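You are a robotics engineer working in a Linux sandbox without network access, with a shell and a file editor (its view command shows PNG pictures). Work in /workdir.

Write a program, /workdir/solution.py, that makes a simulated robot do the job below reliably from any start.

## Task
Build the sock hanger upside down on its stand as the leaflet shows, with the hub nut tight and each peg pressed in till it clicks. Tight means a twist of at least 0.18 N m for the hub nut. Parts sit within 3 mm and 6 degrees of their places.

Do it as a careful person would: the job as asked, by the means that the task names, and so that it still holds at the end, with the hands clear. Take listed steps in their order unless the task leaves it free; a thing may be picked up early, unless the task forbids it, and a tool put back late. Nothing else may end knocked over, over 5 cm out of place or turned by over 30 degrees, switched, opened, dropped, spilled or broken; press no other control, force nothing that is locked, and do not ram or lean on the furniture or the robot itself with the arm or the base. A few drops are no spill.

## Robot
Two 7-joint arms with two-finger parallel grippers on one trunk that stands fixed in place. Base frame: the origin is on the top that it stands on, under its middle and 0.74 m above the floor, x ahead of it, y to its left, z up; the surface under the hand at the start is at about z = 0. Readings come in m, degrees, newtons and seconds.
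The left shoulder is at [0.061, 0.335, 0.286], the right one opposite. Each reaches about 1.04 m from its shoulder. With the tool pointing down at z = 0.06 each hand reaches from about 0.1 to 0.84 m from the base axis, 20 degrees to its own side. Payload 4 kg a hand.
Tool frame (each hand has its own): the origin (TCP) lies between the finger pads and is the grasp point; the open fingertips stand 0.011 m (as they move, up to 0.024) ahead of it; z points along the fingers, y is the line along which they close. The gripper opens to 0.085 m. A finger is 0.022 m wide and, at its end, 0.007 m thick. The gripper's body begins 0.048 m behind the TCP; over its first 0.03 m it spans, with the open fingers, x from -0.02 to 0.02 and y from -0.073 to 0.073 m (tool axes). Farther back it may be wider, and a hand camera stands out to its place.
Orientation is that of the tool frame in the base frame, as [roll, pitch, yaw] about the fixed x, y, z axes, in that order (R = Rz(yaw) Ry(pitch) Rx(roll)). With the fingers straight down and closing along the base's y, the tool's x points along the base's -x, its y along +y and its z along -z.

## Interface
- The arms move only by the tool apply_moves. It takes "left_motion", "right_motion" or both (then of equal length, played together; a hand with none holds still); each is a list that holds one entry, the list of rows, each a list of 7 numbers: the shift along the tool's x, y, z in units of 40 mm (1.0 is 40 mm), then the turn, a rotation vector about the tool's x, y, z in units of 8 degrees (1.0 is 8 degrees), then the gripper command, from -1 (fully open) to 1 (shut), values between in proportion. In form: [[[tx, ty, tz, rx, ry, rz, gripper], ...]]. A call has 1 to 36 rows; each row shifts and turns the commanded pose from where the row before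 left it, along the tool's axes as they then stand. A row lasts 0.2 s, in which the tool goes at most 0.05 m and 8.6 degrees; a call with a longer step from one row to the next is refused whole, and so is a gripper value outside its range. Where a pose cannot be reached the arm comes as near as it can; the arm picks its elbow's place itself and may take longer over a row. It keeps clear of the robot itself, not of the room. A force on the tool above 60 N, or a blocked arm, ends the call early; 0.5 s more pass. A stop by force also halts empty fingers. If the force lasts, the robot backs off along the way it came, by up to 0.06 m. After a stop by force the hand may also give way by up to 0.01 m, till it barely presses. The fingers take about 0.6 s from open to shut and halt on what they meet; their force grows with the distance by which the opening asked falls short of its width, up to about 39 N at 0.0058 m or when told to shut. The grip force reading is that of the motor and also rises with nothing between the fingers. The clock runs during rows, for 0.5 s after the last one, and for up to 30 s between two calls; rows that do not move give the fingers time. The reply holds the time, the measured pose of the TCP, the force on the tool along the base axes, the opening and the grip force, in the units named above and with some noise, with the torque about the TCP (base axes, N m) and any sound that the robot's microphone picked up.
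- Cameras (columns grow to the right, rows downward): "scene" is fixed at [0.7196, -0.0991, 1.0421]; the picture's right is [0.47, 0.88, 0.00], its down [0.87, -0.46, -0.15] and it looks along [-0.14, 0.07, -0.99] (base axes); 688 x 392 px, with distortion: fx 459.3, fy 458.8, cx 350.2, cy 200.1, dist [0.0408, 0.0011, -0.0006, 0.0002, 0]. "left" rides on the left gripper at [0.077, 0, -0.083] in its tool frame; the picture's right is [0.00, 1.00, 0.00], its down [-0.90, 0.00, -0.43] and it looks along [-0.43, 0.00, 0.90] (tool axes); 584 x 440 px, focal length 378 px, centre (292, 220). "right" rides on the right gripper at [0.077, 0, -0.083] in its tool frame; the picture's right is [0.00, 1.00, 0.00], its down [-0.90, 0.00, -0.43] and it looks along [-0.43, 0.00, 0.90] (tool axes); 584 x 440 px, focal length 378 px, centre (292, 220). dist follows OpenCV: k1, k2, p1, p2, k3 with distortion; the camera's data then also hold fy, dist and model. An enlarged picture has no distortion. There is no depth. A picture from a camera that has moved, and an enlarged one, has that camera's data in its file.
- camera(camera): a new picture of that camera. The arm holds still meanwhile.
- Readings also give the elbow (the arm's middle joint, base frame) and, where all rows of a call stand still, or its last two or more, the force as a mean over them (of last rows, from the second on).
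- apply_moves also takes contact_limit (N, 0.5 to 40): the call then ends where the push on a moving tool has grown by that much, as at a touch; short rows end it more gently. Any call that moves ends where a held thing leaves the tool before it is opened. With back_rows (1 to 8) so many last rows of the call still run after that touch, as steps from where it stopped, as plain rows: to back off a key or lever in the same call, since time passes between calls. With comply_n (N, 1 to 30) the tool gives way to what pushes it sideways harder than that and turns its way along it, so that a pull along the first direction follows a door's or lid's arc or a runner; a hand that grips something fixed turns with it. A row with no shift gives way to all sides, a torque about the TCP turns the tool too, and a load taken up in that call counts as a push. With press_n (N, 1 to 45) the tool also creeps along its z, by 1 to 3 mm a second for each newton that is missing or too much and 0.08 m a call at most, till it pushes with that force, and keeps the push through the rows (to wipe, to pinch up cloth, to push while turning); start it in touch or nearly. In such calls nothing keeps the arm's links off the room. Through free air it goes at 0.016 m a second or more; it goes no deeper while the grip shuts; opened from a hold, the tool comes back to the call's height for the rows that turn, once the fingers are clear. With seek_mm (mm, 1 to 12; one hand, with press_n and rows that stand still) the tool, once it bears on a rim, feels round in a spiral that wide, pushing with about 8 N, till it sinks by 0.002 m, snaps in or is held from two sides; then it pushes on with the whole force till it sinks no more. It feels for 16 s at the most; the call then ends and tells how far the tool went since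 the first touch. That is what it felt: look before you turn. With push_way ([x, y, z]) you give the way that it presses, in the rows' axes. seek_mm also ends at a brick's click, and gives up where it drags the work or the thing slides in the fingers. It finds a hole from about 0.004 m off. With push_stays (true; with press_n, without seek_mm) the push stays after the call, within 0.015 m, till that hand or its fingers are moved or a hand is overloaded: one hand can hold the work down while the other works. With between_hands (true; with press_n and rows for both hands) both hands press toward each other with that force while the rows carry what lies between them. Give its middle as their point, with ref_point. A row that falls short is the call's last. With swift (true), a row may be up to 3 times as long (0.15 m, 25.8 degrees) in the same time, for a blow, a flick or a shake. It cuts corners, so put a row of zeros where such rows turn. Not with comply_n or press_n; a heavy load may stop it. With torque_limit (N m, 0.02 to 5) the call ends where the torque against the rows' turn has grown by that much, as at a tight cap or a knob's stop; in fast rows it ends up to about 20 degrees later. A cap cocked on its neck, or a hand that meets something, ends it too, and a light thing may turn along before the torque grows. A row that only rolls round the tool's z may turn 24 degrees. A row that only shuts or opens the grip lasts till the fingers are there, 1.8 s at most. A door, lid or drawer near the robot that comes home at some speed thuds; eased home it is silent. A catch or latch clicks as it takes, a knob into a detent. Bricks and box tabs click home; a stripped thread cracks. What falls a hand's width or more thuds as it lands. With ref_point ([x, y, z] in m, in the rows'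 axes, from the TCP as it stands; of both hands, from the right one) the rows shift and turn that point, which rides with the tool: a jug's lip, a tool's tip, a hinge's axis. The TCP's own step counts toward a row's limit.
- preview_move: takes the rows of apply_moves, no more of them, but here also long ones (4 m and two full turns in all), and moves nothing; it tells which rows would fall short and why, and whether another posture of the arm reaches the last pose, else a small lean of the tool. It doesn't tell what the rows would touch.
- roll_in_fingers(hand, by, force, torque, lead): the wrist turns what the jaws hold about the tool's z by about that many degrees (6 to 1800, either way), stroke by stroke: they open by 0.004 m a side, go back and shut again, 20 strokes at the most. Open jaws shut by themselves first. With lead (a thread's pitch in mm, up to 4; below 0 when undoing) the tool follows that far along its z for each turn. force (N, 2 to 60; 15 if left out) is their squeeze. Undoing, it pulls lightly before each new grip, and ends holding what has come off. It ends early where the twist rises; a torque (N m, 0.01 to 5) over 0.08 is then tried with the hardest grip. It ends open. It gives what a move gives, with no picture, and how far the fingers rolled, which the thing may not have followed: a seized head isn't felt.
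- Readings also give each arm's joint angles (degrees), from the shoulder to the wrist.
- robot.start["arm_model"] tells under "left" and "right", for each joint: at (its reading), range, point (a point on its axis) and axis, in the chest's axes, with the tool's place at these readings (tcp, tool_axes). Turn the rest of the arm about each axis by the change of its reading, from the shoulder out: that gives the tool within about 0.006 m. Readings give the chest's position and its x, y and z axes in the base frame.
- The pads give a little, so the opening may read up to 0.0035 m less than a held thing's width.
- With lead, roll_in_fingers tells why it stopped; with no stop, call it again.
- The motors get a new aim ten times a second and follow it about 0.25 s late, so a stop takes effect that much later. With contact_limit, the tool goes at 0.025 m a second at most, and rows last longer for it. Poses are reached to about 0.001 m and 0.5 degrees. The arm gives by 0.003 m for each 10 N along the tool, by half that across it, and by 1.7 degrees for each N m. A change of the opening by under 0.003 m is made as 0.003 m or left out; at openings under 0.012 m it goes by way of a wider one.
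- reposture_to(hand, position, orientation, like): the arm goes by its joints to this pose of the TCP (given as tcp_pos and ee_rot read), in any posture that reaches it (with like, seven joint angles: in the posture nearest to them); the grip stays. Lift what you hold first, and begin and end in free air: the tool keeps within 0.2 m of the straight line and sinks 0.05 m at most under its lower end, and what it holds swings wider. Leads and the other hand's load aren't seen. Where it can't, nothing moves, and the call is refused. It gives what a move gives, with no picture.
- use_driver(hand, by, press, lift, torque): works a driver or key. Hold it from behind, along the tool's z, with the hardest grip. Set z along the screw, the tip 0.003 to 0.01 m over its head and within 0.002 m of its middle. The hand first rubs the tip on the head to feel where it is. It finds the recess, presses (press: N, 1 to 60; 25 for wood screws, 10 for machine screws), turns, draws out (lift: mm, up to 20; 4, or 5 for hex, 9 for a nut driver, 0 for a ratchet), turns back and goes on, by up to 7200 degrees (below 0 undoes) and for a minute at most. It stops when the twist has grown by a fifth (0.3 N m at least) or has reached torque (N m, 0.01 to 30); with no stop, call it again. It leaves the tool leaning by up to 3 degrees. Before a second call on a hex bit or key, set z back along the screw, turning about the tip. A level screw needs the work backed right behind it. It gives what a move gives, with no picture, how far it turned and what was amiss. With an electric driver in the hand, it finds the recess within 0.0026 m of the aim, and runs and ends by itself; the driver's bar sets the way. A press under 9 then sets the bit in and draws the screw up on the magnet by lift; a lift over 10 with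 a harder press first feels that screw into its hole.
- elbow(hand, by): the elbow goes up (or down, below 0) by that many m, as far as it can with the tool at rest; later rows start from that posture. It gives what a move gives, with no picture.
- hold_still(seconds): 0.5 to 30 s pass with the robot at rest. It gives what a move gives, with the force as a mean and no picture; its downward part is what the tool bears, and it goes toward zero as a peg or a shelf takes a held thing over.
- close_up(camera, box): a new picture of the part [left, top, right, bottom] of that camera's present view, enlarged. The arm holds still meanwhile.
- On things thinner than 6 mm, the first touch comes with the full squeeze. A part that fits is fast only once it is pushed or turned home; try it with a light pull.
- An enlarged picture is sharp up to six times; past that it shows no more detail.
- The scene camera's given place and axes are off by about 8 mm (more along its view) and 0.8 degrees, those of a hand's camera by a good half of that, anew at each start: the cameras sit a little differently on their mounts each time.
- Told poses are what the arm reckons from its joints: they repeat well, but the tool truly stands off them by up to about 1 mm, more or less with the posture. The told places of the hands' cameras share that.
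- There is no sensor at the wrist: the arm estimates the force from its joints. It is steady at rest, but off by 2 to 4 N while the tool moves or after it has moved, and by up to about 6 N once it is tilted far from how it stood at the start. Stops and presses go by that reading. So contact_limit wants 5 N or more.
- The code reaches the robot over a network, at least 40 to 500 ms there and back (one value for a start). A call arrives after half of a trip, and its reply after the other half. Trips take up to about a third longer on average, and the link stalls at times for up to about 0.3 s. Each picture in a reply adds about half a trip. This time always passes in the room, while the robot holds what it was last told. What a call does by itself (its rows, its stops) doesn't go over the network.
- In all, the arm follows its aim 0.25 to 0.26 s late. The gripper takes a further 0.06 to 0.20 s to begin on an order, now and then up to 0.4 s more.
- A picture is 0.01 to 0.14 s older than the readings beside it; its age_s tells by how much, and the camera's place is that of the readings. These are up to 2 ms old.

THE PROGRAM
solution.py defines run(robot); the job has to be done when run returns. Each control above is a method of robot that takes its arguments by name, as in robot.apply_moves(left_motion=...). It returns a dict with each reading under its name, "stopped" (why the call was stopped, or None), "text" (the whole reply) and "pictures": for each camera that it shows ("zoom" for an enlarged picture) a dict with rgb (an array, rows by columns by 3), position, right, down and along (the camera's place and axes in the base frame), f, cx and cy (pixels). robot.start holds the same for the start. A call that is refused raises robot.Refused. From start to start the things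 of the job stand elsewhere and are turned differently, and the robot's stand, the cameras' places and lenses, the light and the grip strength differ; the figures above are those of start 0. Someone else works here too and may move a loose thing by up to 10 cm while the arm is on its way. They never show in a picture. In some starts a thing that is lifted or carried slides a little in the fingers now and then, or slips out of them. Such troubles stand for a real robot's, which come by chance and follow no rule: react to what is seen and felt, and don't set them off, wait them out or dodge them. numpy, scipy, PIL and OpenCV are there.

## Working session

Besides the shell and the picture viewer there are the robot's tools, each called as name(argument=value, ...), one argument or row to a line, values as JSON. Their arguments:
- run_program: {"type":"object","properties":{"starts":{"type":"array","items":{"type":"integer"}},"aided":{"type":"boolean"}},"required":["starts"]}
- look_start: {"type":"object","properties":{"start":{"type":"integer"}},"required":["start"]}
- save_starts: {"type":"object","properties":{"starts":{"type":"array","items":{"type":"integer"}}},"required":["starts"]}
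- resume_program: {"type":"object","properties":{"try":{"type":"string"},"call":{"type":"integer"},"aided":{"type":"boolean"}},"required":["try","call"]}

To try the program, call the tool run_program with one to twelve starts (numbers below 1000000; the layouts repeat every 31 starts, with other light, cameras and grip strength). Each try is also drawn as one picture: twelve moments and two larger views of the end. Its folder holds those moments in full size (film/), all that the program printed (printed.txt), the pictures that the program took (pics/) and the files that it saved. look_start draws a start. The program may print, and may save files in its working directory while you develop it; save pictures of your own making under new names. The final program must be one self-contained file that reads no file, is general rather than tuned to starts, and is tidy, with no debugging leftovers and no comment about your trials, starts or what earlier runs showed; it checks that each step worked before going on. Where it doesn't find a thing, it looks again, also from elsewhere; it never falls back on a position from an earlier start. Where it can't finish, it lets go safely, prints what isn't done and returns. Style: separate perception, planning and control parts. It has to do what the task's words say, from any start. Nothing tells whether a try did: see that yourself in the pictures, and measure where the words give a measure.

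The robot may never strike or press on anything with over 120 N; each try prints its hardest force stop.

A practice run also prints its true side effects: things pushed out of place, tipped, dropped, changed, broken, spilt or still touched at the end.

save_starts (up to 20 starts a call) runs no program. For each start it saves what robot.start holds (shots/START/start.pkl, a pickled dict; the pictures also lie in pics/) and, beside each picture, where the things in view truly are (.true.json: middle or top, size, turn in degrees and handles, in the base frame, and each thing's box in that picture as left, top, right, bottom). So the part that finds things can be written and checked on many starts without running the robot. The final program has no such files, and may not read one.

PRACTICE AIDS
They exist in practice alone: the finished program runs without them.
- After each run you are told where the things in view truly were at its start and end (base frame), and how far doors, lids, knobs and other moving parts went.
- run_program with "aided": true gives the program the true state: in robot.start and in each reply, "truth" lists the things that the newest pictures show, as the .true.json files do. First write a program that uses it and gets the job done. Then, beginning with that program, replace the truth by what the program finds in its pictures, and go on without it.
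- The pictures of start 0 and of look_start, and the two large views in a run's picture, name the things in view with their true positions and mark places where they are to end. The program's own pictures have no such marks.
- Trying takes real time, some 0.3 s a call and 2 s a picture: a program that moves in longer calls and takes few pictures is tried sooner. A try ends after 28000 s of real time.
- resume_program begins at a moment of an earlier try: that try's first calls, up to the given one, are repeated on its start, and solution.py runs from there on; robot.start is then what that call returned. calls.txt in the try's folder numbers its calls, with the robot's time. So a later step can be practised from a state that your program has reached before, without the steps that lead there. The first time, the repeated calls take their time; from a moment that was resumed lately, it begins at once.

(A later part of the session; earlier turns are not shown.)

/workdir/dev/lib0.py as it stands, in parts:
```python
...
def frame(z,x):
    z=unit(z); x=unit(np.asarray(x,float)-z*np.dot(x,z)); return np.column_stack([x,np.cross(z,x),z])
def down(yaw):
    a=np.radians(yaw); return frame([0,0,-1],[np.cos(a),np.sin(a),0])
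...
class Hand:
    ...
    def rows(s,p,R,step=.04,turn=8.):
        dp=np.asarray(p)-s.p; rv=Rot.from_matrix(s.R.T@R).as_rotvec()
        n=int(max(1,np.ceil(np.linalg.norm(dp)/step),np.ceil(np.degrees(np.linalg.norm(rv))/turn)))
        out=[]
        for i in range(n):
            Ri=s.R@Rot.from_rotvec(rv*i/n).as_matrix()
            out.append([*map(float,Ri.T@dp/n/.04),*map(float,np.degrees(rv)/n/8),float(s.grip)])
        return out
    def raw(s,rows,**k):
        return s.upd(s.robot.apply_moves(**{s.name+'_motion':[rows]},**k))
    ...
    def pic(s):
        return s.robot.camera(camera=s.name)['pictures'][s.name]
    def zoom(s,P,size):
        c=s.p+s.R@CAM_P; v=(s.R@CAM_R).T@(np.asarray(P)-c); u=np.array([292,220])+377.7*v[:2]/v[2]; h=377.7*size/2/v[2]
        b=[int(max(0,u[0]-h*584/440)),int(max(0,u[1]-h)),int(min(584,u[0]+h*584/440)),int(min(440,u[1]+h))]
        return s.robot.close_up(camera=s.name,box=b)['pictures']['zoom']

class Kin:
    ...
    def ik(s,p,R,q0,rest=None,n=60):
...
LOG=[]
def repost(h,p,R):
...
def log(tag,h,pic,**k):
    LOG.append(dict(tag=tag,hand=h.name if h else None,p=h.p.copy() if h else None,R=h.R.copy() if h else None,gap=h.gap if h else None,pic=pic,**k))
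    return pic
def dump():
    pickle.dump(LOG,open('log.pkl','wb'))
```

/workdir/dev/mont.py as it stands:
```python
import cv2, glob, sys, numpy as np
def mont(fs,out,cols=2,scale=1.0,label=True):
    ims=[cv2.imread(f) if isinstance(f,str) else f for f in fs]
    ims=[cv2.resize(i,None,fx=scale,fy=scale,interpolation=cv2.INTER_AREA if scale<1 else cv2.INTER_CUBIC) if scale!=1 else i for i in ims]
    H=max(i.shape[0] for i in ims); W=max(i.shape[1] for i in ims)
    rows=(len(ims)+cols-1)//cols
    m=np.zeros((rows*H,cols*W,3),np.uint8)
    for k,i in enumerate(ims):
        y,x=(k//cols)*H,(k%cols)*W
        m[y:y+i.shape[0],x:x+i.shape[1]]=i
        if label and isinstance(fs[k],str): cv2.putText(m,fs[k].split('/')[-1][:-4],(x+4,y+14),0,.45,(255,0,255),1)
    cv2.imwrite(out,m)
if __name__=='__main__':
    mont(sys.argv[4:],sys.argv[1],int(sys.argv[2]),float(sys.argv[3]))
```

run_program(
  starts=[3],
  aided=true,
)

```text
start 3: the program ran to its end; ended at 334 s after 70 calls; force stops 0; side effects: none; picture: runs/005_start3/film.png
truly, at the start (base frame, m): hanger arm middle [0.609, -0.171, 0.018], turned -92.0 degrees; hanger arm middle [0.665, -0.145, 0.018], turned 106.0 degrees; hanger arm middle [0.489, -0.186, 0.018], turned -142.0 degrees; hanger arm middle [0.376, -0.194, 0.018], turned 115.0 degrees; swivel peg middle [0.607, 0.293, 0.019], turned 145.0 degrees; swivel peg middle [0.556, 0.299, 0.019], turned -32.0 degrees; swivel peg middle [0.564, 0.139, 0.019], turned -178.0 degrees; swivel peg middle [0.352, 0.158, 0.019], turned 90.0 degrees; swivel peg middle [0.638, 0.234, 0.019], turned 102.0 degrees; swivel peg middle [0.483, 0.276, 0.019], turned -176.0 degrees; swivel peg middle [0.609, 0.084, 0.019], turned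 125.0 degrees; swivel peg middle [0.373, 0.305, 0.019], turned -126.0 degrees; hub nut middle [0.622, -0.282, 0.023], turned 176.0 degrees; sock hanger leaflet middle [0.194, 0.063, 0.133], turned 93.0 degrees; hanger hub middle [0.505, -0.01, 0.055], turned 135.0 degrees; hanger work board middle [0.505, -0.01, 0.038], turned 90.0 degrees
truly, at the end (base frame, m): hanger arm middle [0.609, -0.171, 0.018], turned -92.0 degrees; hanger arm middle [0.665, -0.145, 0.018], turned 106.0 degrees; hanger arm middle [0.489, -0.186, 0.018], turned -142.0 degrees; hanger arm middle [0.376, -0.194, 0.018], turned 115.0 degrees; swivel peg middle [0.607, 0.293, 0.019], turned 145.0 degrees; swivel peg middle [0.556, 0.299, 0.019], turned -32.0 degrees; swivel peg middle [0.564, 0.139, 0.019], turned -178.0 degrees; swivel peg middle [0.352, 0.158, 0.019], turned 90.0 degrees; swivel peg middle [0.638, 0.234, 0.019], turned 102.0 degrees; swivel peg middle [0.483, 0.276, 0.019], turned -176.0 degrees; swivel peg middle [0.609, 0.084, 0.019], turned 125.0 degrees; swivel peg middle [0.373, 0.305, 0.019], turned -126.0 degrees; hub nut middle [0.622, -0.282, 0.023], turned 176.0 degrees
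0.7, -19.5, 79.9, 14.4, 61.8, 146.4] None
left repost t 133.4 err [ 0.4 -0.2  0.3] 0.32 [   9.   19.  -27.  119.   12.   44. -133.] [12.4, 18.7, -22.4, 119.0, 10.2, 44.0, -130.8] None
left repost t 137.9 err [0.2 0.  0. ] 0.30 [   2.   46.  -15.   68.   11.   67. -119.] [1.7, 46.1, -15.3, 67.9, 11.7, 67.4, -118.8] None
left repost t 154.0 err [ 0.2 -0.3 -0.1] 0.30 [ -4.  27. -15. 104.   9.  50. 160.] [-5.7, 27.7, -18.1, 103.7, 10.8, 50.0, 158.5] None
left repost t 171.9 err [-0.2  0.2 -0.2] 0.14 [  16.   49.  -18.   63.   15.   70. -158.] [16.7, 48.3, -15.9, 63.6, 12.7, 69.7, -156.9] None
left repost t 187.7 err [ 0.3 -0.1 -0.1] 0.37 [ -8.  15. -14. 123.   6.  42. 116.] [-10.0, 15.3, -17.4, 123.4, 6.9, 42.0, 113.8] None
left repost t 203.2 err [ 0.   0.2 -0.2] 0.10 [ -25.    3.    2.   87.   -0.   91. -153.] [-15.5, 2.6, 12.1, 86.8, -0.5, 90.6, -152.3] None
right repost t 218.6 err [-0.2 -0.1 -0.4] 0.14 [ 23.  40. -24.  73.  16.  71. 133.] [21.8, 40.0, -26.1, 72.9, 17.3, 71.1, 132.0] None
right repost t 224.6 err [-0.3  0.4 -0.2] 0.33 [ 23.  40. -24.  73.  16.  71.  43.] [23.4, 39.5, -22.8, 72.8, 14.9, 70.7, 43.5] None
right repost t 230.7 err [ 0.2 -0.1 -0.1] 0.14 [ 23.  40. -24.  73.  16.  71. -47.] [23.4, 39.4, -22.8, 73.0, 15.2, 70.6, -46.5] None
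right repost t 236.8 err [ 0.1 -0.2 -0.3] 0.22 [  23.   40.  -24.   73.   16.   71. -137.] [23.5, 39.2, -22.6, 73.3, 15.0, 70.2, -136.6] None
right repost t 252.5 err [-0.  -0.   0.1] 0.20 [ 10.  20. -26. 115.   8.  22. 137.] [7.6, 20.2, -29.2, 114.5, 11.4, 22.0, 134.1] None
right repost t 263.0 err [ 0.1  0.1 -0.2] 0.23 [ 10.  20. -26. 115.   8.  22. -43.] [11.1, 19.7, -24.9, 114.4, 7.8, 22.2, -42.5] None
right repost t 268.2 err [-0.3  0.3 -0.3] 0.24 [   7.   44.  -17.   72.   13.   66. -117.] [7.4, 44.4, -16.5, 71.8, 12.4, 65.5, -116.6] None
right repost t 280.2 err [-0.3  0.4  0.1] 0.32 [ 11.  53. -16.  54.  13.  75.  82.] [10.2, 53.0, -17.3, 53.9, 14.4, 74.8, 81.1] None
right repost t 294.9 err [ 0.7  0.3 -0.3] 0.36 [   5.   31.  -20.   98.   13.   53. -172.] [6.8, 30.6, -17.4, 98.4, 11.3, 52.6, -170.5] None
right repost t 309.5 err [ 0.3 -0.1  0. ] 0.37 [  5.  19. -23. 118.  11.  44.  81.] [3.9, 19.6, -24.4, 118.2, 11.6, 44.3, 79.4] None
right repost t 315.8 err [ 0.2  0.3 -0.1] 0.37 [ -2.  43. -14.  74.  10.  64. 164.] [-2.3, 43.1, -13.5, 73.6, 10.4, 64.6, 163.5] None
right repost t 333.8 err [0.  0.3 0.2] 0.17 [ -25.    3.    2.   87.   -0.   91. -153.] [-17.5, 2.7, 9.8, 86.7, -0.3, 90.7, -152.7] None
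```

```bash
cd /workdir; d=$(ls -d runs/*|tail -1); ls $d; cut -c1-220 $d/printed.txt
```

```text
calls.txt
film
film.png
log.pkl
pics
printed.txt
solution.py
[{'name': 'hanger arm', 'centre': [0.609, -0.171, 0.018], 'size': [0.121, 0.02, 0.012], 'yaw': -92.0, 'tilt': 0, 'foot_top_z': [0.012, 0.024]}, {'name': 'hanger arm', 'centre': [0.665, -0.145, 0.018], 'size': [0.121, 0.0
right repost t 15.8 err [ 0.3 -0.2  0.4] 0.30 [ -25.    3.    2.   87.   -0.   91. -153.] [-25.9, 2.9, 0.7, 86.4, 0.2, 90.7, -153.2] None
t: 15.8
left_tcp_pos: [0.3604, 0.1069, 0.3514]
left_ee_rot: [180.0, 0.0, 180.0]
left_ft_force: [0.2, 0.3, -0.2]
left_wrist_torque: [-0.07, 0.01, 0.0]
left_finger_gap: 0.0853
left_finger_force: 0.1
left_joint angles: [17.4, 9.9, -23.0, 88.3, 3.9, 82.6, 139.5]
left_elbow: [0.1281, 0.315, 0.701]
right_tcp_pos: [0.3603, -0.4802, 0.4004]
right_ee_rot: [-179.8, -0.1, -179.8]
right_ft_force: [0.6, 0.0, -1.0]
right_wrist_torque: [0.09, 0.01, 0.04]
right_finger_gap: 0.0853
right_finger_force: 0.0
right_joint angles: [-25.9, 2.9, 0.7, 86.4, 0.2, 90.7, -153.2]
right_elbow: [0.077, -0.344, 0.706]
chest position: [-0.0001, 0.0002, 0.2858]
chest axes: [[1.0, 0.0, 0.0], [0.0, 1.0, 0.0], [0.0, 0.0, 1.0]]
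left repost t 31.5 err [-0.3  0.4  0.5] 0.14 [ -25.    3.    2.   87.   -0.   91. -153.] [-14.2, 2.5, 13.5, 86.9, -0.7, 90.6, -152.1] None
left repost t 47.2 err [-0.2 -0.2  0. ] 0.32 [ 25.  41. -24.  70.  16.  72. 131.] [24.3, 41.6, -25.8, 69.7, 17.8, 72.7, 130.2] None
left repost t 53.4 err [ 0.1  0.3 -0.4] 0.17 [ 25.  41. -24.  70.  16.  72.  41.] [25.4, 41.1, -23.0, 69.8, 15.6, 72.2, 41.9] None
left repost t 59.4 err [-0.1  0.1  0. ] 0.33 [ 25.  41. -24.  70.  16.  72. -49.] [25.8, 40.8, -21.8, 70.1, 14.5, 71.7, -47.3] None
left repost t 65.4 err [-0.1 -0.2 -0.1] 0.20 [  25.   41.  -24.   70.   16.   72. -139.] [25.4, 41.1, -23.2, 70.0, 15.8, 72.1, -138.1] None
left repost t 81.0 err [0.3 0.1 0.2] 0.29 [ 13.  21. -26. 113.  13.  23. 131.] [12.1, 21.2, -27.4, 112.7, 14.3, 22.7, 128.9] None
left repost t 91.5 err [0.3 0.1 0.1] 0.29 [ 13.  21. -26. 113.  13.  23. -49.] [15.2, 20.6, -23.4, 112.8, 10.7, 22.4, -47.4] None
left repost t 98.4 err [-0.1  0.9 -0.5] 0.22 [  -4.   41.  -13.   78.   10.   62. -156.] [-1.6, 40.6, -9.3, 78.0, 6.7, 61.8, -153.6] None
left repost t 109.2 err [ 0.3 -0.2  0.1] 0.32 [ -5.  35. -14.  89.   9.  57.  21.] [-5.0, 35.0, -13.8, 89.4, 9.7, 56.7, 20.2] None
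left repost t 117.5 err [-0.6 -0.4 -0.1] 0.10 [ 10.  41. -19.  80.  14.  62. 147.] [9.7, 40.7, -19.5, 79.9, 14.4, 61.8, 146.4] None
left repost t 133.4 err [ 0.4 -0.2  0.3] 0.32 [   9.   19.  -27.  119.   12.   44. -133.] [12.4, 18.7, -22.4, 119.0, 10.2, 44.0, -130.8] None
left repost t 137.9 err [0.2 0.  0. ] 0.30 [   2.   46.  -15.   68.   11.   67. -119.] [1.7, 46.1, -15.3, 67.9, 11.7, 67.4, -118.8] None
left repost t 154.0 err [ 0.2 -0.3 -0.1] 0.30 [ -4.  27. -15. 104.   9.  50. 160.] [-5.7, 27.7, -18.1, 103.7, 10.8, 50.0, 158.5] None
left repost t 171.9 err [-0.2  0.2 -0.2] 0.14 [  16.   49.  -18.   63.   15.   70. -158.] [16.7, 48.3, -15.9, 63.6, 12.7, 69.7, -156.9] None
left repost t 187.7 err [ 0.3 -0.1 -0.1] 0.37 [ -8.  15. -14. 123.   6.  42. 116.] [-10.0, 15.3, -17.4, 123.4, 6.9, 42.0, 113.8] None
left repost t 203.2 err [ 0.   0.2 -0.2] 0.10 [ -25.    3.    2.   87.   -0.   91. -153.] [-15.5, 2.6, 12.1, 86.8, -0.5, 90.6, -152.3] None
right repost t 218.6 err [-0.2 -0.1 -0.4] 0.14 [ 23.  40. -24.  73.  16.  71. 133.] [21.8, 40.0, -26.1, 72.9, 17.3, 71.1, 132.0] None
right repost t 224.6 err [-0.3  0.4 -0.2] 0.33 [ 23.  40. -24.  73.  16.  71.  43.] [23.4, 39.5, -22.8, 72.8, 14.9, 70.7, 43.5] None
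right repost t 230.7 err [ 0.2 -0.1 -0.1] 0.14 [ 23.  40. -24.  73.  16.  71. -47.] [23.4, 39.4, -22.8, 73.0, 15.2, 70.6, -46.5] None
right repost t 236.8 err [ 0.1 -0.2 -0.3] 0.22 [  23.   40.  -24.   73.   16.   71. -137.] [23.5, 39.2, -22.6, 73.3, 15.0, 70.2, -136.6] None
right repost t 252.5 err [-0.  -0.   0.1] 0.20 [ 10.  20. -26. 115.   8.  22. 137.] [7.6, 20.2, -29.2, 114.5, 11.4, 22.0, 134.1] None
right repost t 263.0 err [ 0.1  0.1 -0.2] 0.23 [ 10.  20. -26. 115.   8.  22. -43.] [11.1, 19.7, -24.9, 114.4, 7.8, 22.2, -42.5] None
right repost t 268.2 err [-0.3  0.3 -0.3] 0.24 [   7.   44.  -17.   72.   13.   66. -117.] [7.4, 44.4, -16.5, 71.8, 12.4, 65.5, -116.6] None
right repost t 280.2 err [-0.3  0.4  0.1] 0.32 [ 11.  53. -16.  54.  13.  75.  82.] [10.2, 53.0, -17.3, 53.9, 14.4, 74.8, 81.1] None
right repost t 294.9 err [ 0.7  0.3 -0.3] 0.36 [   5.   31.  -20.   98.   13.   53. -172.] [6.8, 30.6, -17.4, 98.4, 11.3, 52.6, -170.5] None
right repost t 309.5 err [ 0.3 -0.1  0. ] 0.37 [  5.  19. -23. 118.  11.  44.  81.] [3.9, 19.6, -24.4, 118.2, 11.6, 44.3, 79.4] None
right repost t 315.8 err [ 0.2  0.3 -0.1] 0.37 [ -2.  43. -14.  74.  10.  64. 164.] [-2.3, 43.1, -13.5, 73.6, 10.4, 64.6, 163.5] None
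right repost t 333.8 err [0.  0.3 0.2] 0.17 [ -25.    3.    2.   87.   -0.   91. -153.] [-17.5, 2.7, 9.8, 86.7, -0.3, 90.7, -152.7] None
```

```bash
cd /workdir; cat >> dev/lib0.py <<'EOF'
def path(h,p,R,step=.048,turn=8.4):
    """poses from the present one to (p,R), rolling the way that the last joint allows"""
    if not hasattr(h,'kin'): h.kin=Kin(h.robot.start,h.name)
    p=np.asarray(p,float); z0,z1=h.R[:,2],R[:,2]
    ax=np.cross(z0,z1); sw=ax*np.arctan2(np.linalg.norm(ax),z0@z1)/max(np.linalg.norm(ax),1e-9)
    D=(Rot.from_rotvec(sw).as_matrix()@h.R).T@R; tw=np.arctan2(D[1,0],D[0,0])
    def at(u,tw): return h.p+(p-h.p)*u,Rot.from_rotvec(sw*u).as_matrix()@h.R@Rot.from_rotvec([0,0,tw*u]).as_matrix()
    q=np.radians(h.q); q7=q[6]
    for u in np.linspace(0,1,7)[1:]:
        qn,e=h.kin.ik(*at(u,tw),q,n=8); q7+=(qn[6]-q[6]+np.pi)%(2*np.pi)-np.pi; q=qn
    if abs(q7)>np.pi: tw-=2*np.pi*np.sign(q7)*(1 if h.name=='left' else -1)
    n=int(max(1,np.ceil(np.linalg.norm(p-h.p)/step),np.ceil(np.degrees(np.hypot(np.linalg.norm(sw),tw))/turn)))
    return [at((i+1)/n,tw) for i in range(n)],np.degrees(q7)
def torows(h,poses):
    p,R=h.p,h.R; out=[]
    for p1,R1 in poses:
        out.append([*map(float,R.T@(p1-p)/.04),*map(float,np.degrees(Rot.from_matrix(R.T@R1).as_rotvec())/8),float(h.grip)]); p,R=p1,R1
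    return out
def fly(h,p,R,swift=False):
    t0=h.r['t']
    poses,q7=path(h,p,R,turn=20 if swift else 8.4); rows=torows(h,poses); n=len(rows)
    while rows:
        r=h.raw(rows[:36],**({'swift':True} if swift else {})); rows=rows[36:]
        if r['stopped']: print('STOP',r['stopped']); break
    print(h.name,'fly n',n,'dt %.1f'%(r['t']-t0),'t',r['t'],'err',((h.p-p)*1000).round(1),'%.2f'%np.degrees(Rot.from_matrix(h.R.T@R).magnitude()),'q7',round(q7),h.q)
    return r
EOF
cat dev/lib0.py > solution.py; cat >> solution.py <<'EOF'
def run(robot):
    L=Hand(robot,'left'); Rr=Hand(robot,'right')
    truth=robot.start['truth']
    LOG.append(dict(tag='truth',truth=truth))
    park={'left':[.42,.42,.36],'right':[.42,-.42,.36]}
    for h,sg in ((L,1),(Rr,-1)):
        if h.q[1]<0: repost(h,park[h.name],down(180+sg*30))
        else: fly(h,park[h.name],down(180+sg*30))
    log('scene',None,robot.camera(camera='scene')['pictures']['scene'])
    hub=np.array([t['centre'] for t in truth if t['name']=='hanger hub'][0]); hub[2]=.08
    for h,sg in ((L,1),(Rr,-1)):
        for yaw in (180,270,0) if sg>0 else (180,90,0):
            fly(h,hub+[0,0,.12],down(yaw),True); log('hub',h,h.pic())
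        log('hubzoom',h,h.zoom(hub,.1))
        for z,x in (([.35,-sg*.35,-1],[1,0,0]),):
            R=frame(z,x); fly(h,hub-R[:,2]*.13,R); log('hub',h,h.pic())
        for t in truth:
            if t['name'] not in ('hanger arm','swivel peg','hub nut'): continue
            c=np.array(t['centre'])
            if (c[1]>hub[1]-.02)!=(sg>0): continue
            fly(h,[c[0],c[1],.15],down(t['yaw']),True)
            log('part',h,h.zoom(c,.15 if t['name']=='hanger arm' else .1),truth=t)
        if sg>0: fly(h,park[h.name],down(180+sg*30),True)
    dump()
EOF
```

```text
(no output)
```

run_program(
  starts=[0,4,8],
  aided=true,
)

```text
start 0: the program ran to its end; ended at 71 s after 48 calls; force stops 0; side effects: none; picture: runs/006_start0/film.png
truly, at the start (base frame, m): hanger arm middle [0.545, -0.253, 0.018], turned 148.0 degrees; hanger arm middle [0.696, -0.295, 0.006], turned 90.0 degrees; hanger arm middle [0.518, -0.334, 0.018], turned 3.0 degrees; hanger arm middle [0.393, -0.223, 0.018], turned 177.0 degrees; swivel peg middle [0.36, 0.069, 0.019], turned -81.0 degrees; swivel peg middle [0.66, -0.051, 0.019], turned 19.0 degrees; swivel peg middle [0.645, 0.133, 0.019], turned -51.0 degrees; swivel peg middle [0.432, -0.066, 0.019], turned 123.0 degrees; swivel peg middle [0.529, -0.036, 0.019], turned 40.0 degrees; swivel peg middle [0.519, 0.234, 0.019], turned 173.0 degrees; swivel peg middle [0.555, 0.194, 0.019], turned -135.0 degrees; swivel peg middle [0.371, 0.168, 0.019], turned 178.0 degrees; hub nut middle [0.658, -0.16, 0.023], turned -112.0 degrees; hanger hub middle [0.505, -0.11, 0.055], turned 135.0 degrees; hanger work board middle [0.505, -0.11, 0.038], turned 90.0 degrees; sock hanger leaflet middle [0.176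, -0.018, 0.133], turned 91.0 degrees
truly, at the end (base frame, m): hanger arm middle [0.545, -0.253, 0.018], turned 148.0 degrees; hanger arm middle [0.696, -0.295, 0.006], turned 90.0 degrees; hanger arm middle [0.518, -0.334, 0.018], turned 3.0 degrees; hanger arm middle [0.393, -0.223, 0.018], turned 177.0 degrees; swivel peg middle [0.36, 0.069, 0.019], turned -81.0 degrees; swivel peg middle [0.66, -0.051, 0.019], turned 19.0 degrees; swivel peg middle [0.645, 0.133, 0.019], turned -51.0 degrees; swivel peg middle [0.432, -0.066, 0.019], turned 123.0 degrees; swivel peg middle [0.529, -0.036, 0.019], turned 40.0 degrees; swivel peg middle [0.519, 0.234, 0.019], turned 173.0 degrees; swivel peg middle [0.555, 0.194, 0.019], turned -135.0 degrees; swivel peg middle [0.371, 0.168, 0.019], turned 178.0 degrees; hub nut middle [0.658, -0.16, 0.023], turned -112.0 degrees; hanger hub middle [0.505, -0.11, 0.055], turned 135.0 degrees; hanger work board middle [0.505, -0.11, 0.038], turned 90.0 degrees
  1.7  0.2] 0.22 q7 162 [-23.8, 8.3, -10.8, 87.8, 1.4, 84.0, 162.8]
right repost t 9.0 err [-0.3 -0.5  0.2] 0.30 [-19.   8.  -5.  88.   1.  84. 163.] [-18.9, 8.0, -5.3, 88.0, 0.6, 83.8, 163.8] None
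left fly n 12 dt 10.8 t 12.8 err [-0.2 -0.1 -1.6] 0.30 q7 125 [35.8, 51.1, -24.0, 50.3, 18.8, 81.9, 125.8]
left fly n 5 dt 2.5 t 15.3 err [ 0.4  0.  -0.4] 0.47 q7 43 [61.3, 53.1, 46.1, 52.2, -35.6, 86.2, 63.8]
left fly n 5 dt 3.0 t 18.3 err [-0.6 -1.5  0.2] 0.30 q7 -21 [66.4, 57.7, 63.7, 52.5, -49.1, 91.5, -21.3]
left fly n 4 dt 1.8 t 20.1 err [-0.   0.1  0.1] 0.16 q7 4 [86.7, 39.2, 67.7, 103.7, -63.1, 46.8, 4.7]
left fly n 5 dt 2.1 t 22.2 err [0.3 0.8 0.2] 0.41 q7 72 [64.2, 25.0, 31.9, 110.4, -17.1, 49.3, 58.0]
left fly n 7 dt 3.2 t 25.4 err [ 0.2  1.7 -0.7] 0.54 q7 -46 [36.5, 72.0, 46.8, 12.3, -44.5, 99.6, -46.9]
left fly n 4 dt 3.0 t 28.4 err [ 1.7 -0.6 -0.1] 0.35 q7 51 [17.1, 49.7, -2.9, 58.8, 2.0, 71.5, 31.6]
left fly n 9 dt 3.7 t 32.1 err [-0.4 -0.6 -2. ] 0.73 q7 -148 [81.0, 56.0, 71.6, 80.9, -52.5, 79.9, -132.5]
left fly n 5 dt 2.6 t 34.7 err [-0.4  0.1  0.7] 0.41 q7 -52 [39.1, 46.2, 2.8, 65.6, -2.4, 68.5, -76.0]
left fly n 7 dt 2.4 t 37.1 err [-0.4 -0.2 -1.5] 0.51 q7 -163 [40.2, 36.6, 45.5, 96.9, -30.1, 59.6, -157.4]
left fly n 16 dt 5.1 t 42.2 err [ 0.6 -0.1 -0.2] 0.55 q7 -208 [-15.7, 50.4, -59.7, 84.9, 45.0, 70.6, 85.5]
left fly n 4 dt 2.3 t 44.5 err [ 1.5 -1.3  0. ] 0.54 q7 104 [-21.4, 42.7, -76.8, 115.7, 48.0, 62.9, 103.6]
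left fly n 7 dt 2.0 t 46.5 err [-0.5 -0.1 -0.4] 0.54 q7 127 [-68.2, 35.0, -95.0, 86.4, 34.6, 95.7, 126.4]
right fly n 8 dt 40.5 t 49.5 err [ 1.2 -1.2 -0.5] 0.49 q7 144 [13.5, 32.8, -20.3, 84.4, 11.9, 65.4, 143.9]
right fly n 5 dt 1.9 t 51.4 err [ 0.   0.9 -0.4] 0.32 q7 65 [58.0, 38.1, 54.2, 87.2, -32.0, 70.9, 90.9]
right fly n 5 dt 2.3 t 53.7 err [ 0.  -0.7  0.2] 0.32 q7 13 [66.8, 53.2, 83.8, 87.2, -52.7, 86.6, 17.0]
right fly n 4 dt 2.3 t 56.0 err [ 0.4  1.4 -0.8] 0.42 q7 47 [73.9, 37.0, 88.7, 123.2, -71.8, 63.1, 47.2]
right fly n 8 dt 2.4 t 58.4 err [ 0.  -1.5  0.7] 0.41 q7 170 [-0.8, 34.3, -14.9, 90.8, 10.1, 56.0, 131.0]
right fly n 4 dt 2.2 t 60.6 err [0.1 0.7 1.9] 0.59 q7 87 [5.0, 52.3, 4.6, 52.7, -3.4, 75.1, 88.1]
right fly n 5 dt 2.6 t 63.2 err [-0.8 -1.  -2.1] 0.35 q7 18 [26.2, 34.2, 41.5, 99.0, -26.5, 57.2, 28.4]
right fly n 9 dt 2.8 t 66.0 err [0.  0.4 0.3] 0.57 q7 158 [-24.6, 30.0, -58.6, 116.8, 33.4, 51.2, 124.8]
right fly n 15 dt 5.1 t 71.1 err [ 0.4 -1.9 -1.7] 0.66 q7 205 [36.3, 57.2, 53.2, 58.9, -42.7, 81.6, -105.0]

start 4: the program ran to its end; ended at 72 s after 48 calls; force stops 0; side effects: none; picture: runs/006_start4/film.png
truly, at the start (base frame, m): hanger arm middle [0.551, -0.165, 0.018], turned 96.0 degrees; hanger arm middle [0.645, -0.255, 0.018], turned 88.0 degrees; hanger arm middle [0.474, -0.262, 0.018], turned -103.0 degrees; hanger arm middle [0.358, -0.144, 0.018], turned -98.0 degrees; swivel peg middle [0.621, 0.067, 0.019], turned -129.0 degrees; swivel peg middle [0.51, 0.125, 0.019], turned -156.0 degrees; swivel peg middle [0.681, 0.285, 0.016], turned -1.0 degrees; swivel peg middle [0.391, 0.142, 0.019], turned -168.0 degrees; swivel peg middle [0.567, 0.274, 0.019], turned 176.0 degrees; swivel peg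 middle [0.348, 0.24, 0.019], turned 64.0 degrees; swivel peg middle [0.408, -0.037, 0.019], turned -75.0 degrees; swivel peg middle [0.42, 0.307, 0.019], turned -54.0 degrees; hub nut middle [0.679, -0.124, 0.02], turned 34.0 degrees; hanger hub middle [0.505, -0.01, 0.055], turned 135.0 degrees; sock hanger leaflet middle [0.177, -0.013, 0.133], turned 93.0 degrees; hanger work board middle [0.505, -0.01, 0.038], turned 90.0 degrees
truly, at the end (base frame, m): hanger arm middle [0.551, -0.165, 0.018], turned 96.0 degrees; hanger arm middle [0.645, -0.255, 0.018], turned 88.0 degrees; hanger arm middle [0.474, -0.262, 0.018], turned -103.0 degrees; hanger arm middle [0.358, -0.144, 0.018], turned -98.0 degrees; swivel peg middle [0.621, 0.067, 0.019], turned -129.0 degrees; swivel peg middle [0.51, 0.125, 0.019], turned -156.0 degrees; swivel peg middle [0.681, 0.285, 0.016], turned -1.0 degrees; swivel peg middle [0.391, 0.142, 0.019], turned -168.0 degrees; swivel peg middle [0.567, 0.274, 0.019], turned 176.0 degrees; swivel peg middle [0.348, 0.24, 0.019], turned 64.0 degrees; swivel peg middle [0.408, -0.037, 0.019], turned -75.0 degrees; swivel peg middle [0.42, 0.307, 0.019], turned -54.0 degrees; hub nut middle [0.679, -0.124, 0.02], turned 34.0 degrees; hanger hub middle [0.505, -0.01, 0.055], turned 135.0 degrees; hanger work board middle [0.505, -0.01, 0.038], turned 90.0 degrees
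left fly n 5 dt 2.5 t 2.5 err [ 0.2 -0.3  0.1] 0.14 q7 133 [-68.6, 29.1, -87.3, 86.5, 29.0, 91.7, 132.6]
right fly n 7 dt 4.9 t 4.9 err [ 0.3 -0.6  0.3] 0.14 q7 165 [-11.0, 7.9, 3.9, 88.2, -0.5, 83.9, 164.9]
left fly n 10 dt 6.4 t 8.9 err [-1.   0.6 -0.6] 0.22 q7 113 [10.3, 52.7, -62.7, 69.5, 45.7, 82.7, 112.7]
left fly n 5 dt 2.5 t 11.4 err [0.2 0.2 1. ] 0.14 q7 32 [41.0, 38.7, 7.2, 70.6, -4.8, 71.1, 56.2]
left fly n 5 dt 2.4 t 13.8 err [-0.6 -0.7 -0.3] 0.10 q7 -24 [70.0, 56.0, 77.3, 72.4, -54.1, 89.7, -1.6]
left fly n 4 dt 3.3 t 17.1 err [ 1.   0.4 -0.9] 0.20 q7 26 [85.8, 40.9, 83.2, 115.1, -72.7, 57.2, 26.6]
left fly n 7 dt 3.0 t 20.1 err [ 0.   0.1 -0.9] 0.28 q7 127 [20.9, 50.3, -9.9, 58.4, 8.2, 71.9, 99.4]
left fly n 3 dt 1.9 t 22.0 err [-1.  -1.2  2. ] 0.41 q7 121 [12.9, 35.0, -18.6, 90.1, 12.8, 56.6, 120.9]
left fly n 8 dt 4.1 t 26.1 err [ 0.   0.5 -0.5] 0.37 q7 7 [19.0, 53.3, 36.6, 58.1, -29.1, 76.9, 13.0]
left fly n 9 dt 3.5 t 29.6 err [-0.1  0.4  0. ] 0.17 q7 137 [2.1, 26.4, -37.0, 111.4, 20.6, 48.9, 118.1]
left fly n 5 dt 2.5 t 32.1 err [ 0.1  0.9 -0.3] 0.30 q7 156 [-16.1, 41.7, -38.3, 85.7, 27.5, 62.4, 155.8]
left fly n 13 dt 4.7 t 36.8 err [-0.2 -1.3  0.4] 0.81 q7 231 [78.1, 45.9, 97.8, 127.8, -49.7, 69.0, -19.1]
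left fly n 6 dt 3.6 t 40.4 err [ 0.1 -0.4 -2.6] 0.55 q7 83 [11.1, 19.7, 9.8, 116.1, -4.7, 44.8, 56.0]
left fly n 6 dt 3.2 t 43.6 err [0.2 0.6 0.7] 0.37 q7 164 [-57.1, 14.5, -55.2, 86.4, 11.6, 85.5, 151.7]
right fly n 10 dt 41.7 t 46.6 err [-2.1  1.  -0.3] 0.00 q7 138 [29.2, 37.9, -12.1, 73.5, 8.0, 69.5, 138.4]
right fly n 5 dt 2.5 t 49.1 err [0.1 0.7 0.8] 0.25 q7 59 [65.0, 47.1, 60.4, 74.8, -40.4, 80.3, 83.5]
right fly n 5 dt 2.8 t 51.9 err [ 0.6 -1.1 -0.4] 0.22 q7 2 [69.9, 55.8, 79.2, 75.5, -54.4, 89.4, 1.9]
right fly n 4 dt 2.5 t 54.4 err [-0.4 -0.3  0.2] 0.27 q7 30 [84.8, 41.0, 85.8, 116.9, -73.1, 59.4, 30.4]
right fly n 6 dt 3.3 t 57.7 err [0.5 0.9 0. ] 0.32 q7 112 [25.2, 36.5, 10.9, 85.5, -7.5, 58.5, 83.5]
right fly n 3 dt 1.9 t 59.6 err [ 0.4 -0.1  1. ] 0.50 q7 87 [12.9, 45.9, 11.9, 66.8, -9.2, 68.7, 87.2]
right fly n 10 dt 4.8 t 64.4 err [-0.1 -0.5 -1. ] 0.36 q7 229 [57.6, 61.2, 95.8, 107.4, -61.1, 86.3, -52.8]
right fly n 4 dt 2.1 t 66.5 err [ 0.1  0.1 -0.3] 0.37 q7 -61 [85.3, 62.2, 104.2, 119.1, -58.9, 87.6, -61.4]
right fly n 3 dt 1.9 t 68.4 err [-0.4  1.1  0.2] 0.55 q7 -59 [84.9, 63.9, 94.9, 99.9, -63.5, 90.3, -58.4]
right fly n 6 dt 2.9 t 71.3 err [ 0.3 -3.1  0.3] 0.57 q7 39 [21.7, 54.6, 10.5, 48.5, -8.9, 77.1, 19.9]

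start 8: the program ran to its end; ended at 78 s after 48 calls; force stops 0; side effects: none; picture: runs/006_start8/film.png
truly, at the start (base frame, m): hanger arm middle [0.616, -0.209, 0.018], turned 45.0 degrees; hanger arm middle [0.501, -0.312, 0.018], turned 173.0 degrees; hanger arm middle [0.469, -0.141, 0.018], turned 95.0 degrees; hanger arm middle [0.392, -0.21, 0.018], turned -79.0 degrees; swivel peg middle [0.685, 0.163, 0.015], turned -5.0 degrees; swivel peg middle [0.312, 0.149, 0.008], turned -175.0 degrees; swivel peg middle [0.701, 0.274, 0.006], turned -39.0 degrees; swivel peg middle [0.548, 0.211, 0.019], turned 2.0 degrees; swivel peg middle [0.679, 0.076, 0.016], turned -1.0 degrees; swivel peg middle [0.51, 0.28, 0.019], turned -177.0 degrees; swivel peg middle [0.533, 0.134, 0.019], turned -33.0 degrees; swivel peg middle [0.488, 0.325, 0.019], turned -68.0 degrees; hub nut middle [0.663, -0.044, 0.023], turned 90.0 degrees; hanger hub middle [0.505, -0.01, 0.055], turned 135.0 degrees; sock hanger leaflet middle [0.19, 0.01, 0.133], turned 93.0 degrees; hanger work board middle [0.505, -0.01, 0.038], turned 90.0 degrees
truly, at the end (base frame, m): hanger arm middle [0.616, -0.209, 0.018], turned 45.0 degrees; hanger arm middle [0.501, -0.312, 0.018], turned 173.0 degrees; hanger arm middle [0.469, -0.141, 0.018], turned 95.0 degrees; hanger arm middle [0.392, -0.21, 0.018], turned -79.0 degrees; swivel peg middle [0.685, 0.163, 0.015], turned -5.0 degrees; swivel peg middle [0.312, 0.149, 0.008], turned -175.0 degrees; swivel peg middle [0.701, 0.274, 0.006], turned -39.0 degrees; swivel peg middle [0.548, 0.211, 0.019], turned 2.0 degrees; swivel peg middle [0.679, 0.076, 0.016], turned -1.0 degrees; swivel peg middle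 [0.51, 0.28, 0.019], turned -177.0 degrees; swivel peg middle [0.533, 0.134, 0.019], turned -33.0 degrees; swivel peg middle [0.488, 0.325, 0.019], turned -68.0 degrees; hub nut middle [0.663, -0.044, 0.023], turned 90.0 degrees; hanger hub middle [0.505, -0.01, 0.055], turned 135.0 degrees; hanger work board middle [0.505, -0.01, 0.038], turned 90.0 degrees
t fly n 6 dt 2.6 t 2.6 err [ 0.2 -1.2  0.5] 0.28 q7 166 [-5.0, 7.8, 10.5, 88.3, -1.2, 84.1, 165.4]
right fly n 5 dt 5.2 t 5.2 err [ 0.3  1.2 -0.8] 0.14 q7 146 [-63.4, 17.7, -66.5, 86.8, 16.2, 86.0, 146.8]
left fly n 10 dt 5.8 t 8.4 err [-1.  -0.8  0.6] 0.35 q7 139 [33.8, 39.3, -6.9, 70.0, 4.6, 71.3, 139.5]
left fly n 5 dt 3.2 t 11.6 err [-0.1  2.2  1.1] 0.37 q7 60 [67.2, 49.9, 65.0, 72.9, -44.6, 82.9, 83.6]
left fly n 5 dt 2.9 t 14.5 err [-0.1 -0.5 -0.4] 0.22 q7 0 [70.8, 58.8, 82.8, 72.6, -58.2, 92.8, 0.4]
left fly n 4 dt 2.6 t 17.1 err [0.5 0.6 0.1] 0.26 q7 29 [86.8, 46.4, 89.8, 115.2, -76.3, 64.6, 29.0]
left fly n 6 dt 3.2 t 20.3 err [-0.2 -0.6 -0.2] 0.30 q7 16 [36.9, 66.7, 74.3, 50.7, -62.4, 93.5, 16.2]
left fly n 9 dt 4.3 t 24.6 err [ 0.3  0.7 -1.3] 0.37 q7 170 [25.8, 14.7, -11.9, 124.2, 5.0, 41.6, 133.8]
left fly n 9 dt 3.8 t 28.4 err [-1.  -1.1  0.4] 0.49 q7 45 [18.4, 56.1, 37.0, 51.6, -30.8, 80.2, 49.5]
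left fly n 4 dt 2.8 t 31.2 err [ 1.  0. -1.] 0.42 q7 13 [42.6, 41.9, 49.5, 89.5, -33.7, 64.7, 12.3]
left fly n 4 dt 2.8 t 34.0 err [-0.9  0.2  1.5] 0.44 q7 -6 [35.4, 61.2, 44.9, 42.3, -38.5, 86.3, -6.2]
left fly n 9 dt 4.4 t 38.4 err [ 1.4  0.6 -0.5] 0.40 q7 175 [-35.0, 59.2, -82.9, 97.0, 59.8, 80.3, 120.0]
left fly n 8 dt 3.2 t 41.6 err [ 0.3 -0.5  0.7] 0.14 q7 -18 [39.3, 37.6, 28.0, 86.9, -19.1, 60.5, 26.2]
left fly n 5 dt 2.2 t 43.8 err [-0.3  1.   0.4] 0.30 q7 79 [14.4, 26.8, 19.8, 104.5, -11.6, 50.4, 78.8]
left fly n 5 dt 2.6 t 46.4 err [ 0.6 -1.6  0.6] 0.42 q7 166 [-50.8, 12.1, -46.4, 86.9, 9.2, 84.6, 154.2]
right fly n 10 dt 44.8 t 50.0 err [-0.8 -2.3  1. ] 0.24 q7 118 [9.3, 47.8, -54.9, 72.9, 38.3, 77.8, 117.5]
right fly n 5 dt 3.1 t 53.1 err [ 0.   0.1 -0.8] 0.40 q7 38 [44.9, 37.5, 16.9, 74.2, -10.9, 69.8, 62.8]
right fly n 5 dt 2.4 t 55.5 err [-0.7  1.4 -0.1] 0.17 q7 -17 [70.3, 57.3, 81.8, 75.2, -56.5, 91.4, 2.8]
right fly n 4 dt 2.5 t 58.0 err [ 0.5 -1.   0.7] 0.17 q7 31 [85.3, 44.0, 89.2, 117.0, -75.1, 63.2, 31.5]
right fly n 5 dt 2.9 t 60.9 err [-0.2  1.7  1.1] 0.46 q7 68 [43.6, 57.7, 70.5, 74.3, -53.1, 82.5, 67.6]
right fly n 12 dt 4.7 t 65.6 err [ 0.  -0.3  0.2] 0.33 q7 198 [46.4, 73.9, 107.3, 102.4, -69.9, 102.9, -126.3]
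right fly n 15 dt 5.5 t 71.1 err [-0.6 -0.4  0.3] 0.24 q7 -225 [-6.1, 38.5, -49.0, 98.0, 33.2, 59.2, 40.8]
right fly n 9 dt 3.4 t 74.5 err [ 0.2  0.2 -0.4] 0.54 q7 -101 [68.2, 30.9, 68.9, 119.0, -36.4, 54.7, -58.9]
right fly n 9 dt 3.5 t 78.0 err [ 0.1  0.3 -0.5] 0.64 q7 70 [21.2, 59.2, -14.3, 40.0, 12.7, 82.1, 59.9]
```

```bash
cd /workdir; ls -ld --time-style=full-iso runs/*/calls.txt; d=$(ls -d runs/*start0|tail -1); cut -c1-220 $d/printed.txt
```

```text
-rw-r--r-- 1 agent agent  136 1970-01-01 00:00:00.000000000 +0000 runs/003_start1/calls.txt
-rw-r--r-- 1 agent agent  638 1970-01-01 00:00:00.000000000 +0000 runs/004_start0/calls.txt
-rw-r--r-- 1 agent agent 1436 1970-01-01 00:00:00.000000000 +0000 runs/005_start3/calls.txt
-rw-r--r-- 1 agent agent  955 1970-01-01 00:00:00.000000000 +0000 runs/006_start0/calls.txt
-rw-r--r-- 1 agent agent  952 1970-01-01 00:00:00.000000000 +0000 runs/006_start4/calls.txt
-rw-r--r-- 1 agent agent  952 1970-01-01 00:00:00.000000000 +0000 runs/006_start8/calls.txt
left fly n 7 dt 2.0 t 2.0 err [-0.8  1.7  0.2] 0.22 q7 162 [-23.8, 8.3, -10.8, 87.8, 1.4, 84.0, 162.8]
right repost t 9.0 err [-0.3 -0.5  0.2] 0.30 [-19.   8.  -5.  88.   1.  84. 163.] [-18.9, 8.0, -5.3, 88.0, 0.6, 83.8, 163.8] None
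left fly n 12 dt 10.8 t 12.8 err [-0.2 -0.1 -1.6] 0.30 q7 125 [35.8, 51.1, -24.0, 50.3, 18.8, 81.9, 125.8]
left fly n 5 dt 2.5 t 15.3 err [ 0.4  0.  -0.4] 0.47 q7 43 [61.3, 53.1, 46.1, 52.2, -35.6, 86.2, 63.8]
left fly n 5 dt 3.0 t 18.3 err [-0.6 -1.5  0.2] 0.30 q7 -21 [66.4, 57.7, 63.7, 52.5, -49.1, 91.5, -21.3]
left fly n 4 dt 1.8 t 20.1 err [-0.   0.1  0.1] 0.16 q7 4 [86.7, 39.2, 67.7, 103.7, -63.1, 46.8, 4.7]
left fly n 5 dt 2.1 t 22.2 err [0.3 0.8 0.2] 0.41 q7 72 [64.2, 25.0, 31.9, 110.4, -17.1, 49.3, 58.0]
left fly n 7 dt 3.2 t 25.4 err [ 0.2  1.7 -0.7] 0.54 q7 -46 [36.5, 72.0, 46.8, 12.3, -44.5, 99.6, -46.9]
left fly n 4 dt 3.0 t 28.4 err [ 1.7 -0.6 -0.1] 0.35 q7 51 [17.1, 49.7, -2.9, 58.8, 2.0, 71.5, 31.6]
left fly n 9 dt 3.7 t 32.1 err [-0.4 -0.6 -2. ] 0.73 q7 -148 [81.0, 56.0, 71.6, 80.9, -52.5, 79.9, -132.5]
left fly n 5 dt 2.6 t 34.7 err [-0.4  0.1  0.7] 0.41 q7 -52 [39.1, 46.2, 2.8, 65.6, -2.4, 68.5, -76.0]
left fly n 7 dt 2.4 t 37.1 err [-0.4 -0.2 -1.5] 0.51 q7 -163 [40.2, 36.6, 45.5, 96.9, -30.1, 59.6, -157.4]
left fly n 16 dt 5.1 t 42.2 err [ 0.6 -0.1 -0.2] 0.55 q7 -208 [-15.7, 50.4, -59.7, 84.9, 45.0, 70.6, 85.5]
left fly n 4 dt 2.3 t 44.5 err [ 1.5 -1.3  0. ] 0.54 q7 104 [-21.4, 42.7, -76.8, 115.7, 48.0, 62.9, 103.6]
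left fly n 7 dt 2.0 t 46.5 err [-0.5 -0.1 -0.4] 0.54 q7 127 [-68.2, 35.0, -95.0, 86.4, 34.6, 95.7, 126.4]
right fly n 8 dt 40.5 t 49.5 err [ 1.2 -1.2 -0.5] 0.49 q7 144 [13.5, 32.8, -20.3, 84.4, 11.9, 65.4, 143.9]
right fly n 5 dt 1.9 t 51.4 err [ 0.   0.9 -0.4] 0.32 q7 65 [58.0, 38.1, 54.2, 87.2, -32.0, 70.9, 90.9]
right fly n 5 dt 2.3 t 53.7 err [ 0.  -0.7  0.2] 0.32 q7 13 [66.8, 53.2, 83.8, 87.2, -52.7, 86.6, 17.0]
right fly n 4 dt 2.3 t 56.0 err [ 0.4  1.4 -0.8] 0.42 q7 47 [73.9, 37.0, 88.7, 123.2, -71.8, 63.1, 47.2]
right fly n 8 dt 2.4 t 58.4 err [ 0.  -1.5  0.7] 0.41 q7 170 [-0.8, 34.3, -14.9, 90.8, 10.1, 56.0, 131.0]
right fly n 4 dt 2.2 t 60.6 err [0.1 0.7 1.9] 0.59 q7 87 [5.0, 52.3, 4.6, 52.7, -3.4, 75.1, 88.1]
right fly n 5 dt 2.6 t 63.2 err [-0.8 -1.  -2.1] 0.35 q7 18 [26.2, 34.2, 41.5, 99.0, -26.5, 57.2, 28.4]
right fly n 9 dt 2.8 t 66.0 err [0.  0.4 0.3] 0.57 q7 158 [-24.6, 30.0, -58.6, 116.8, 33.4, 51.2, 124.8]
right fly n 15 dt 5.1 t 71.1 err [ 0.4 -1.9 -1.7] 0.66 q7 205 [36.3, 57.2, 53.2, 58.9, -42.7, 81.6, -105.0]
```

```bash
cd /workdir; cat > dev/showlog.py <<'EOF'
import pickle,sys,cv2
sys.path.insert(0,'dev')
from mont import mont
def load(d): return pickle.load(open(d+'/log.pkl','rb'))
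def bgr(e): return e['pic']['rgb'][:,:,::-1].copy()
EOF
python3 - <<'EOF'
import sys; sys.path.insert(0,'dev')
from showlog import *
ims=[]
for d in ('runs/006_start0','runs/006_start4','runs/006_start8'):
    L=load(d)
    ims+=[bgr(e) for e in L if e['tag'] in('hub','hubzoom')][:5]
    for e in L:
        if e['tag']=='hub': print({k:v for k,v in e['pic'].items() if k in('f','cx','cy','dist','fy')}); break
mont(ims,'pics/a.png',5,.6)
ims=[]
for d in ('runs/006_start0','runs/006_start4','runs/006_start8'):
    ims+=[bgr(e) for e in load(d) if e['tag']=='part']
mont(ims,'pics/b.png',7,.42)
EOF
```

```text
{'f': 377.7, 'cx': 292.0, 'cy': 220.0}
{'f': 377.7, 'cx': 292.0, 'cy': 220.0}
{'f': 377.7, 'cx': 292.0, 'cy': 220.0}
```

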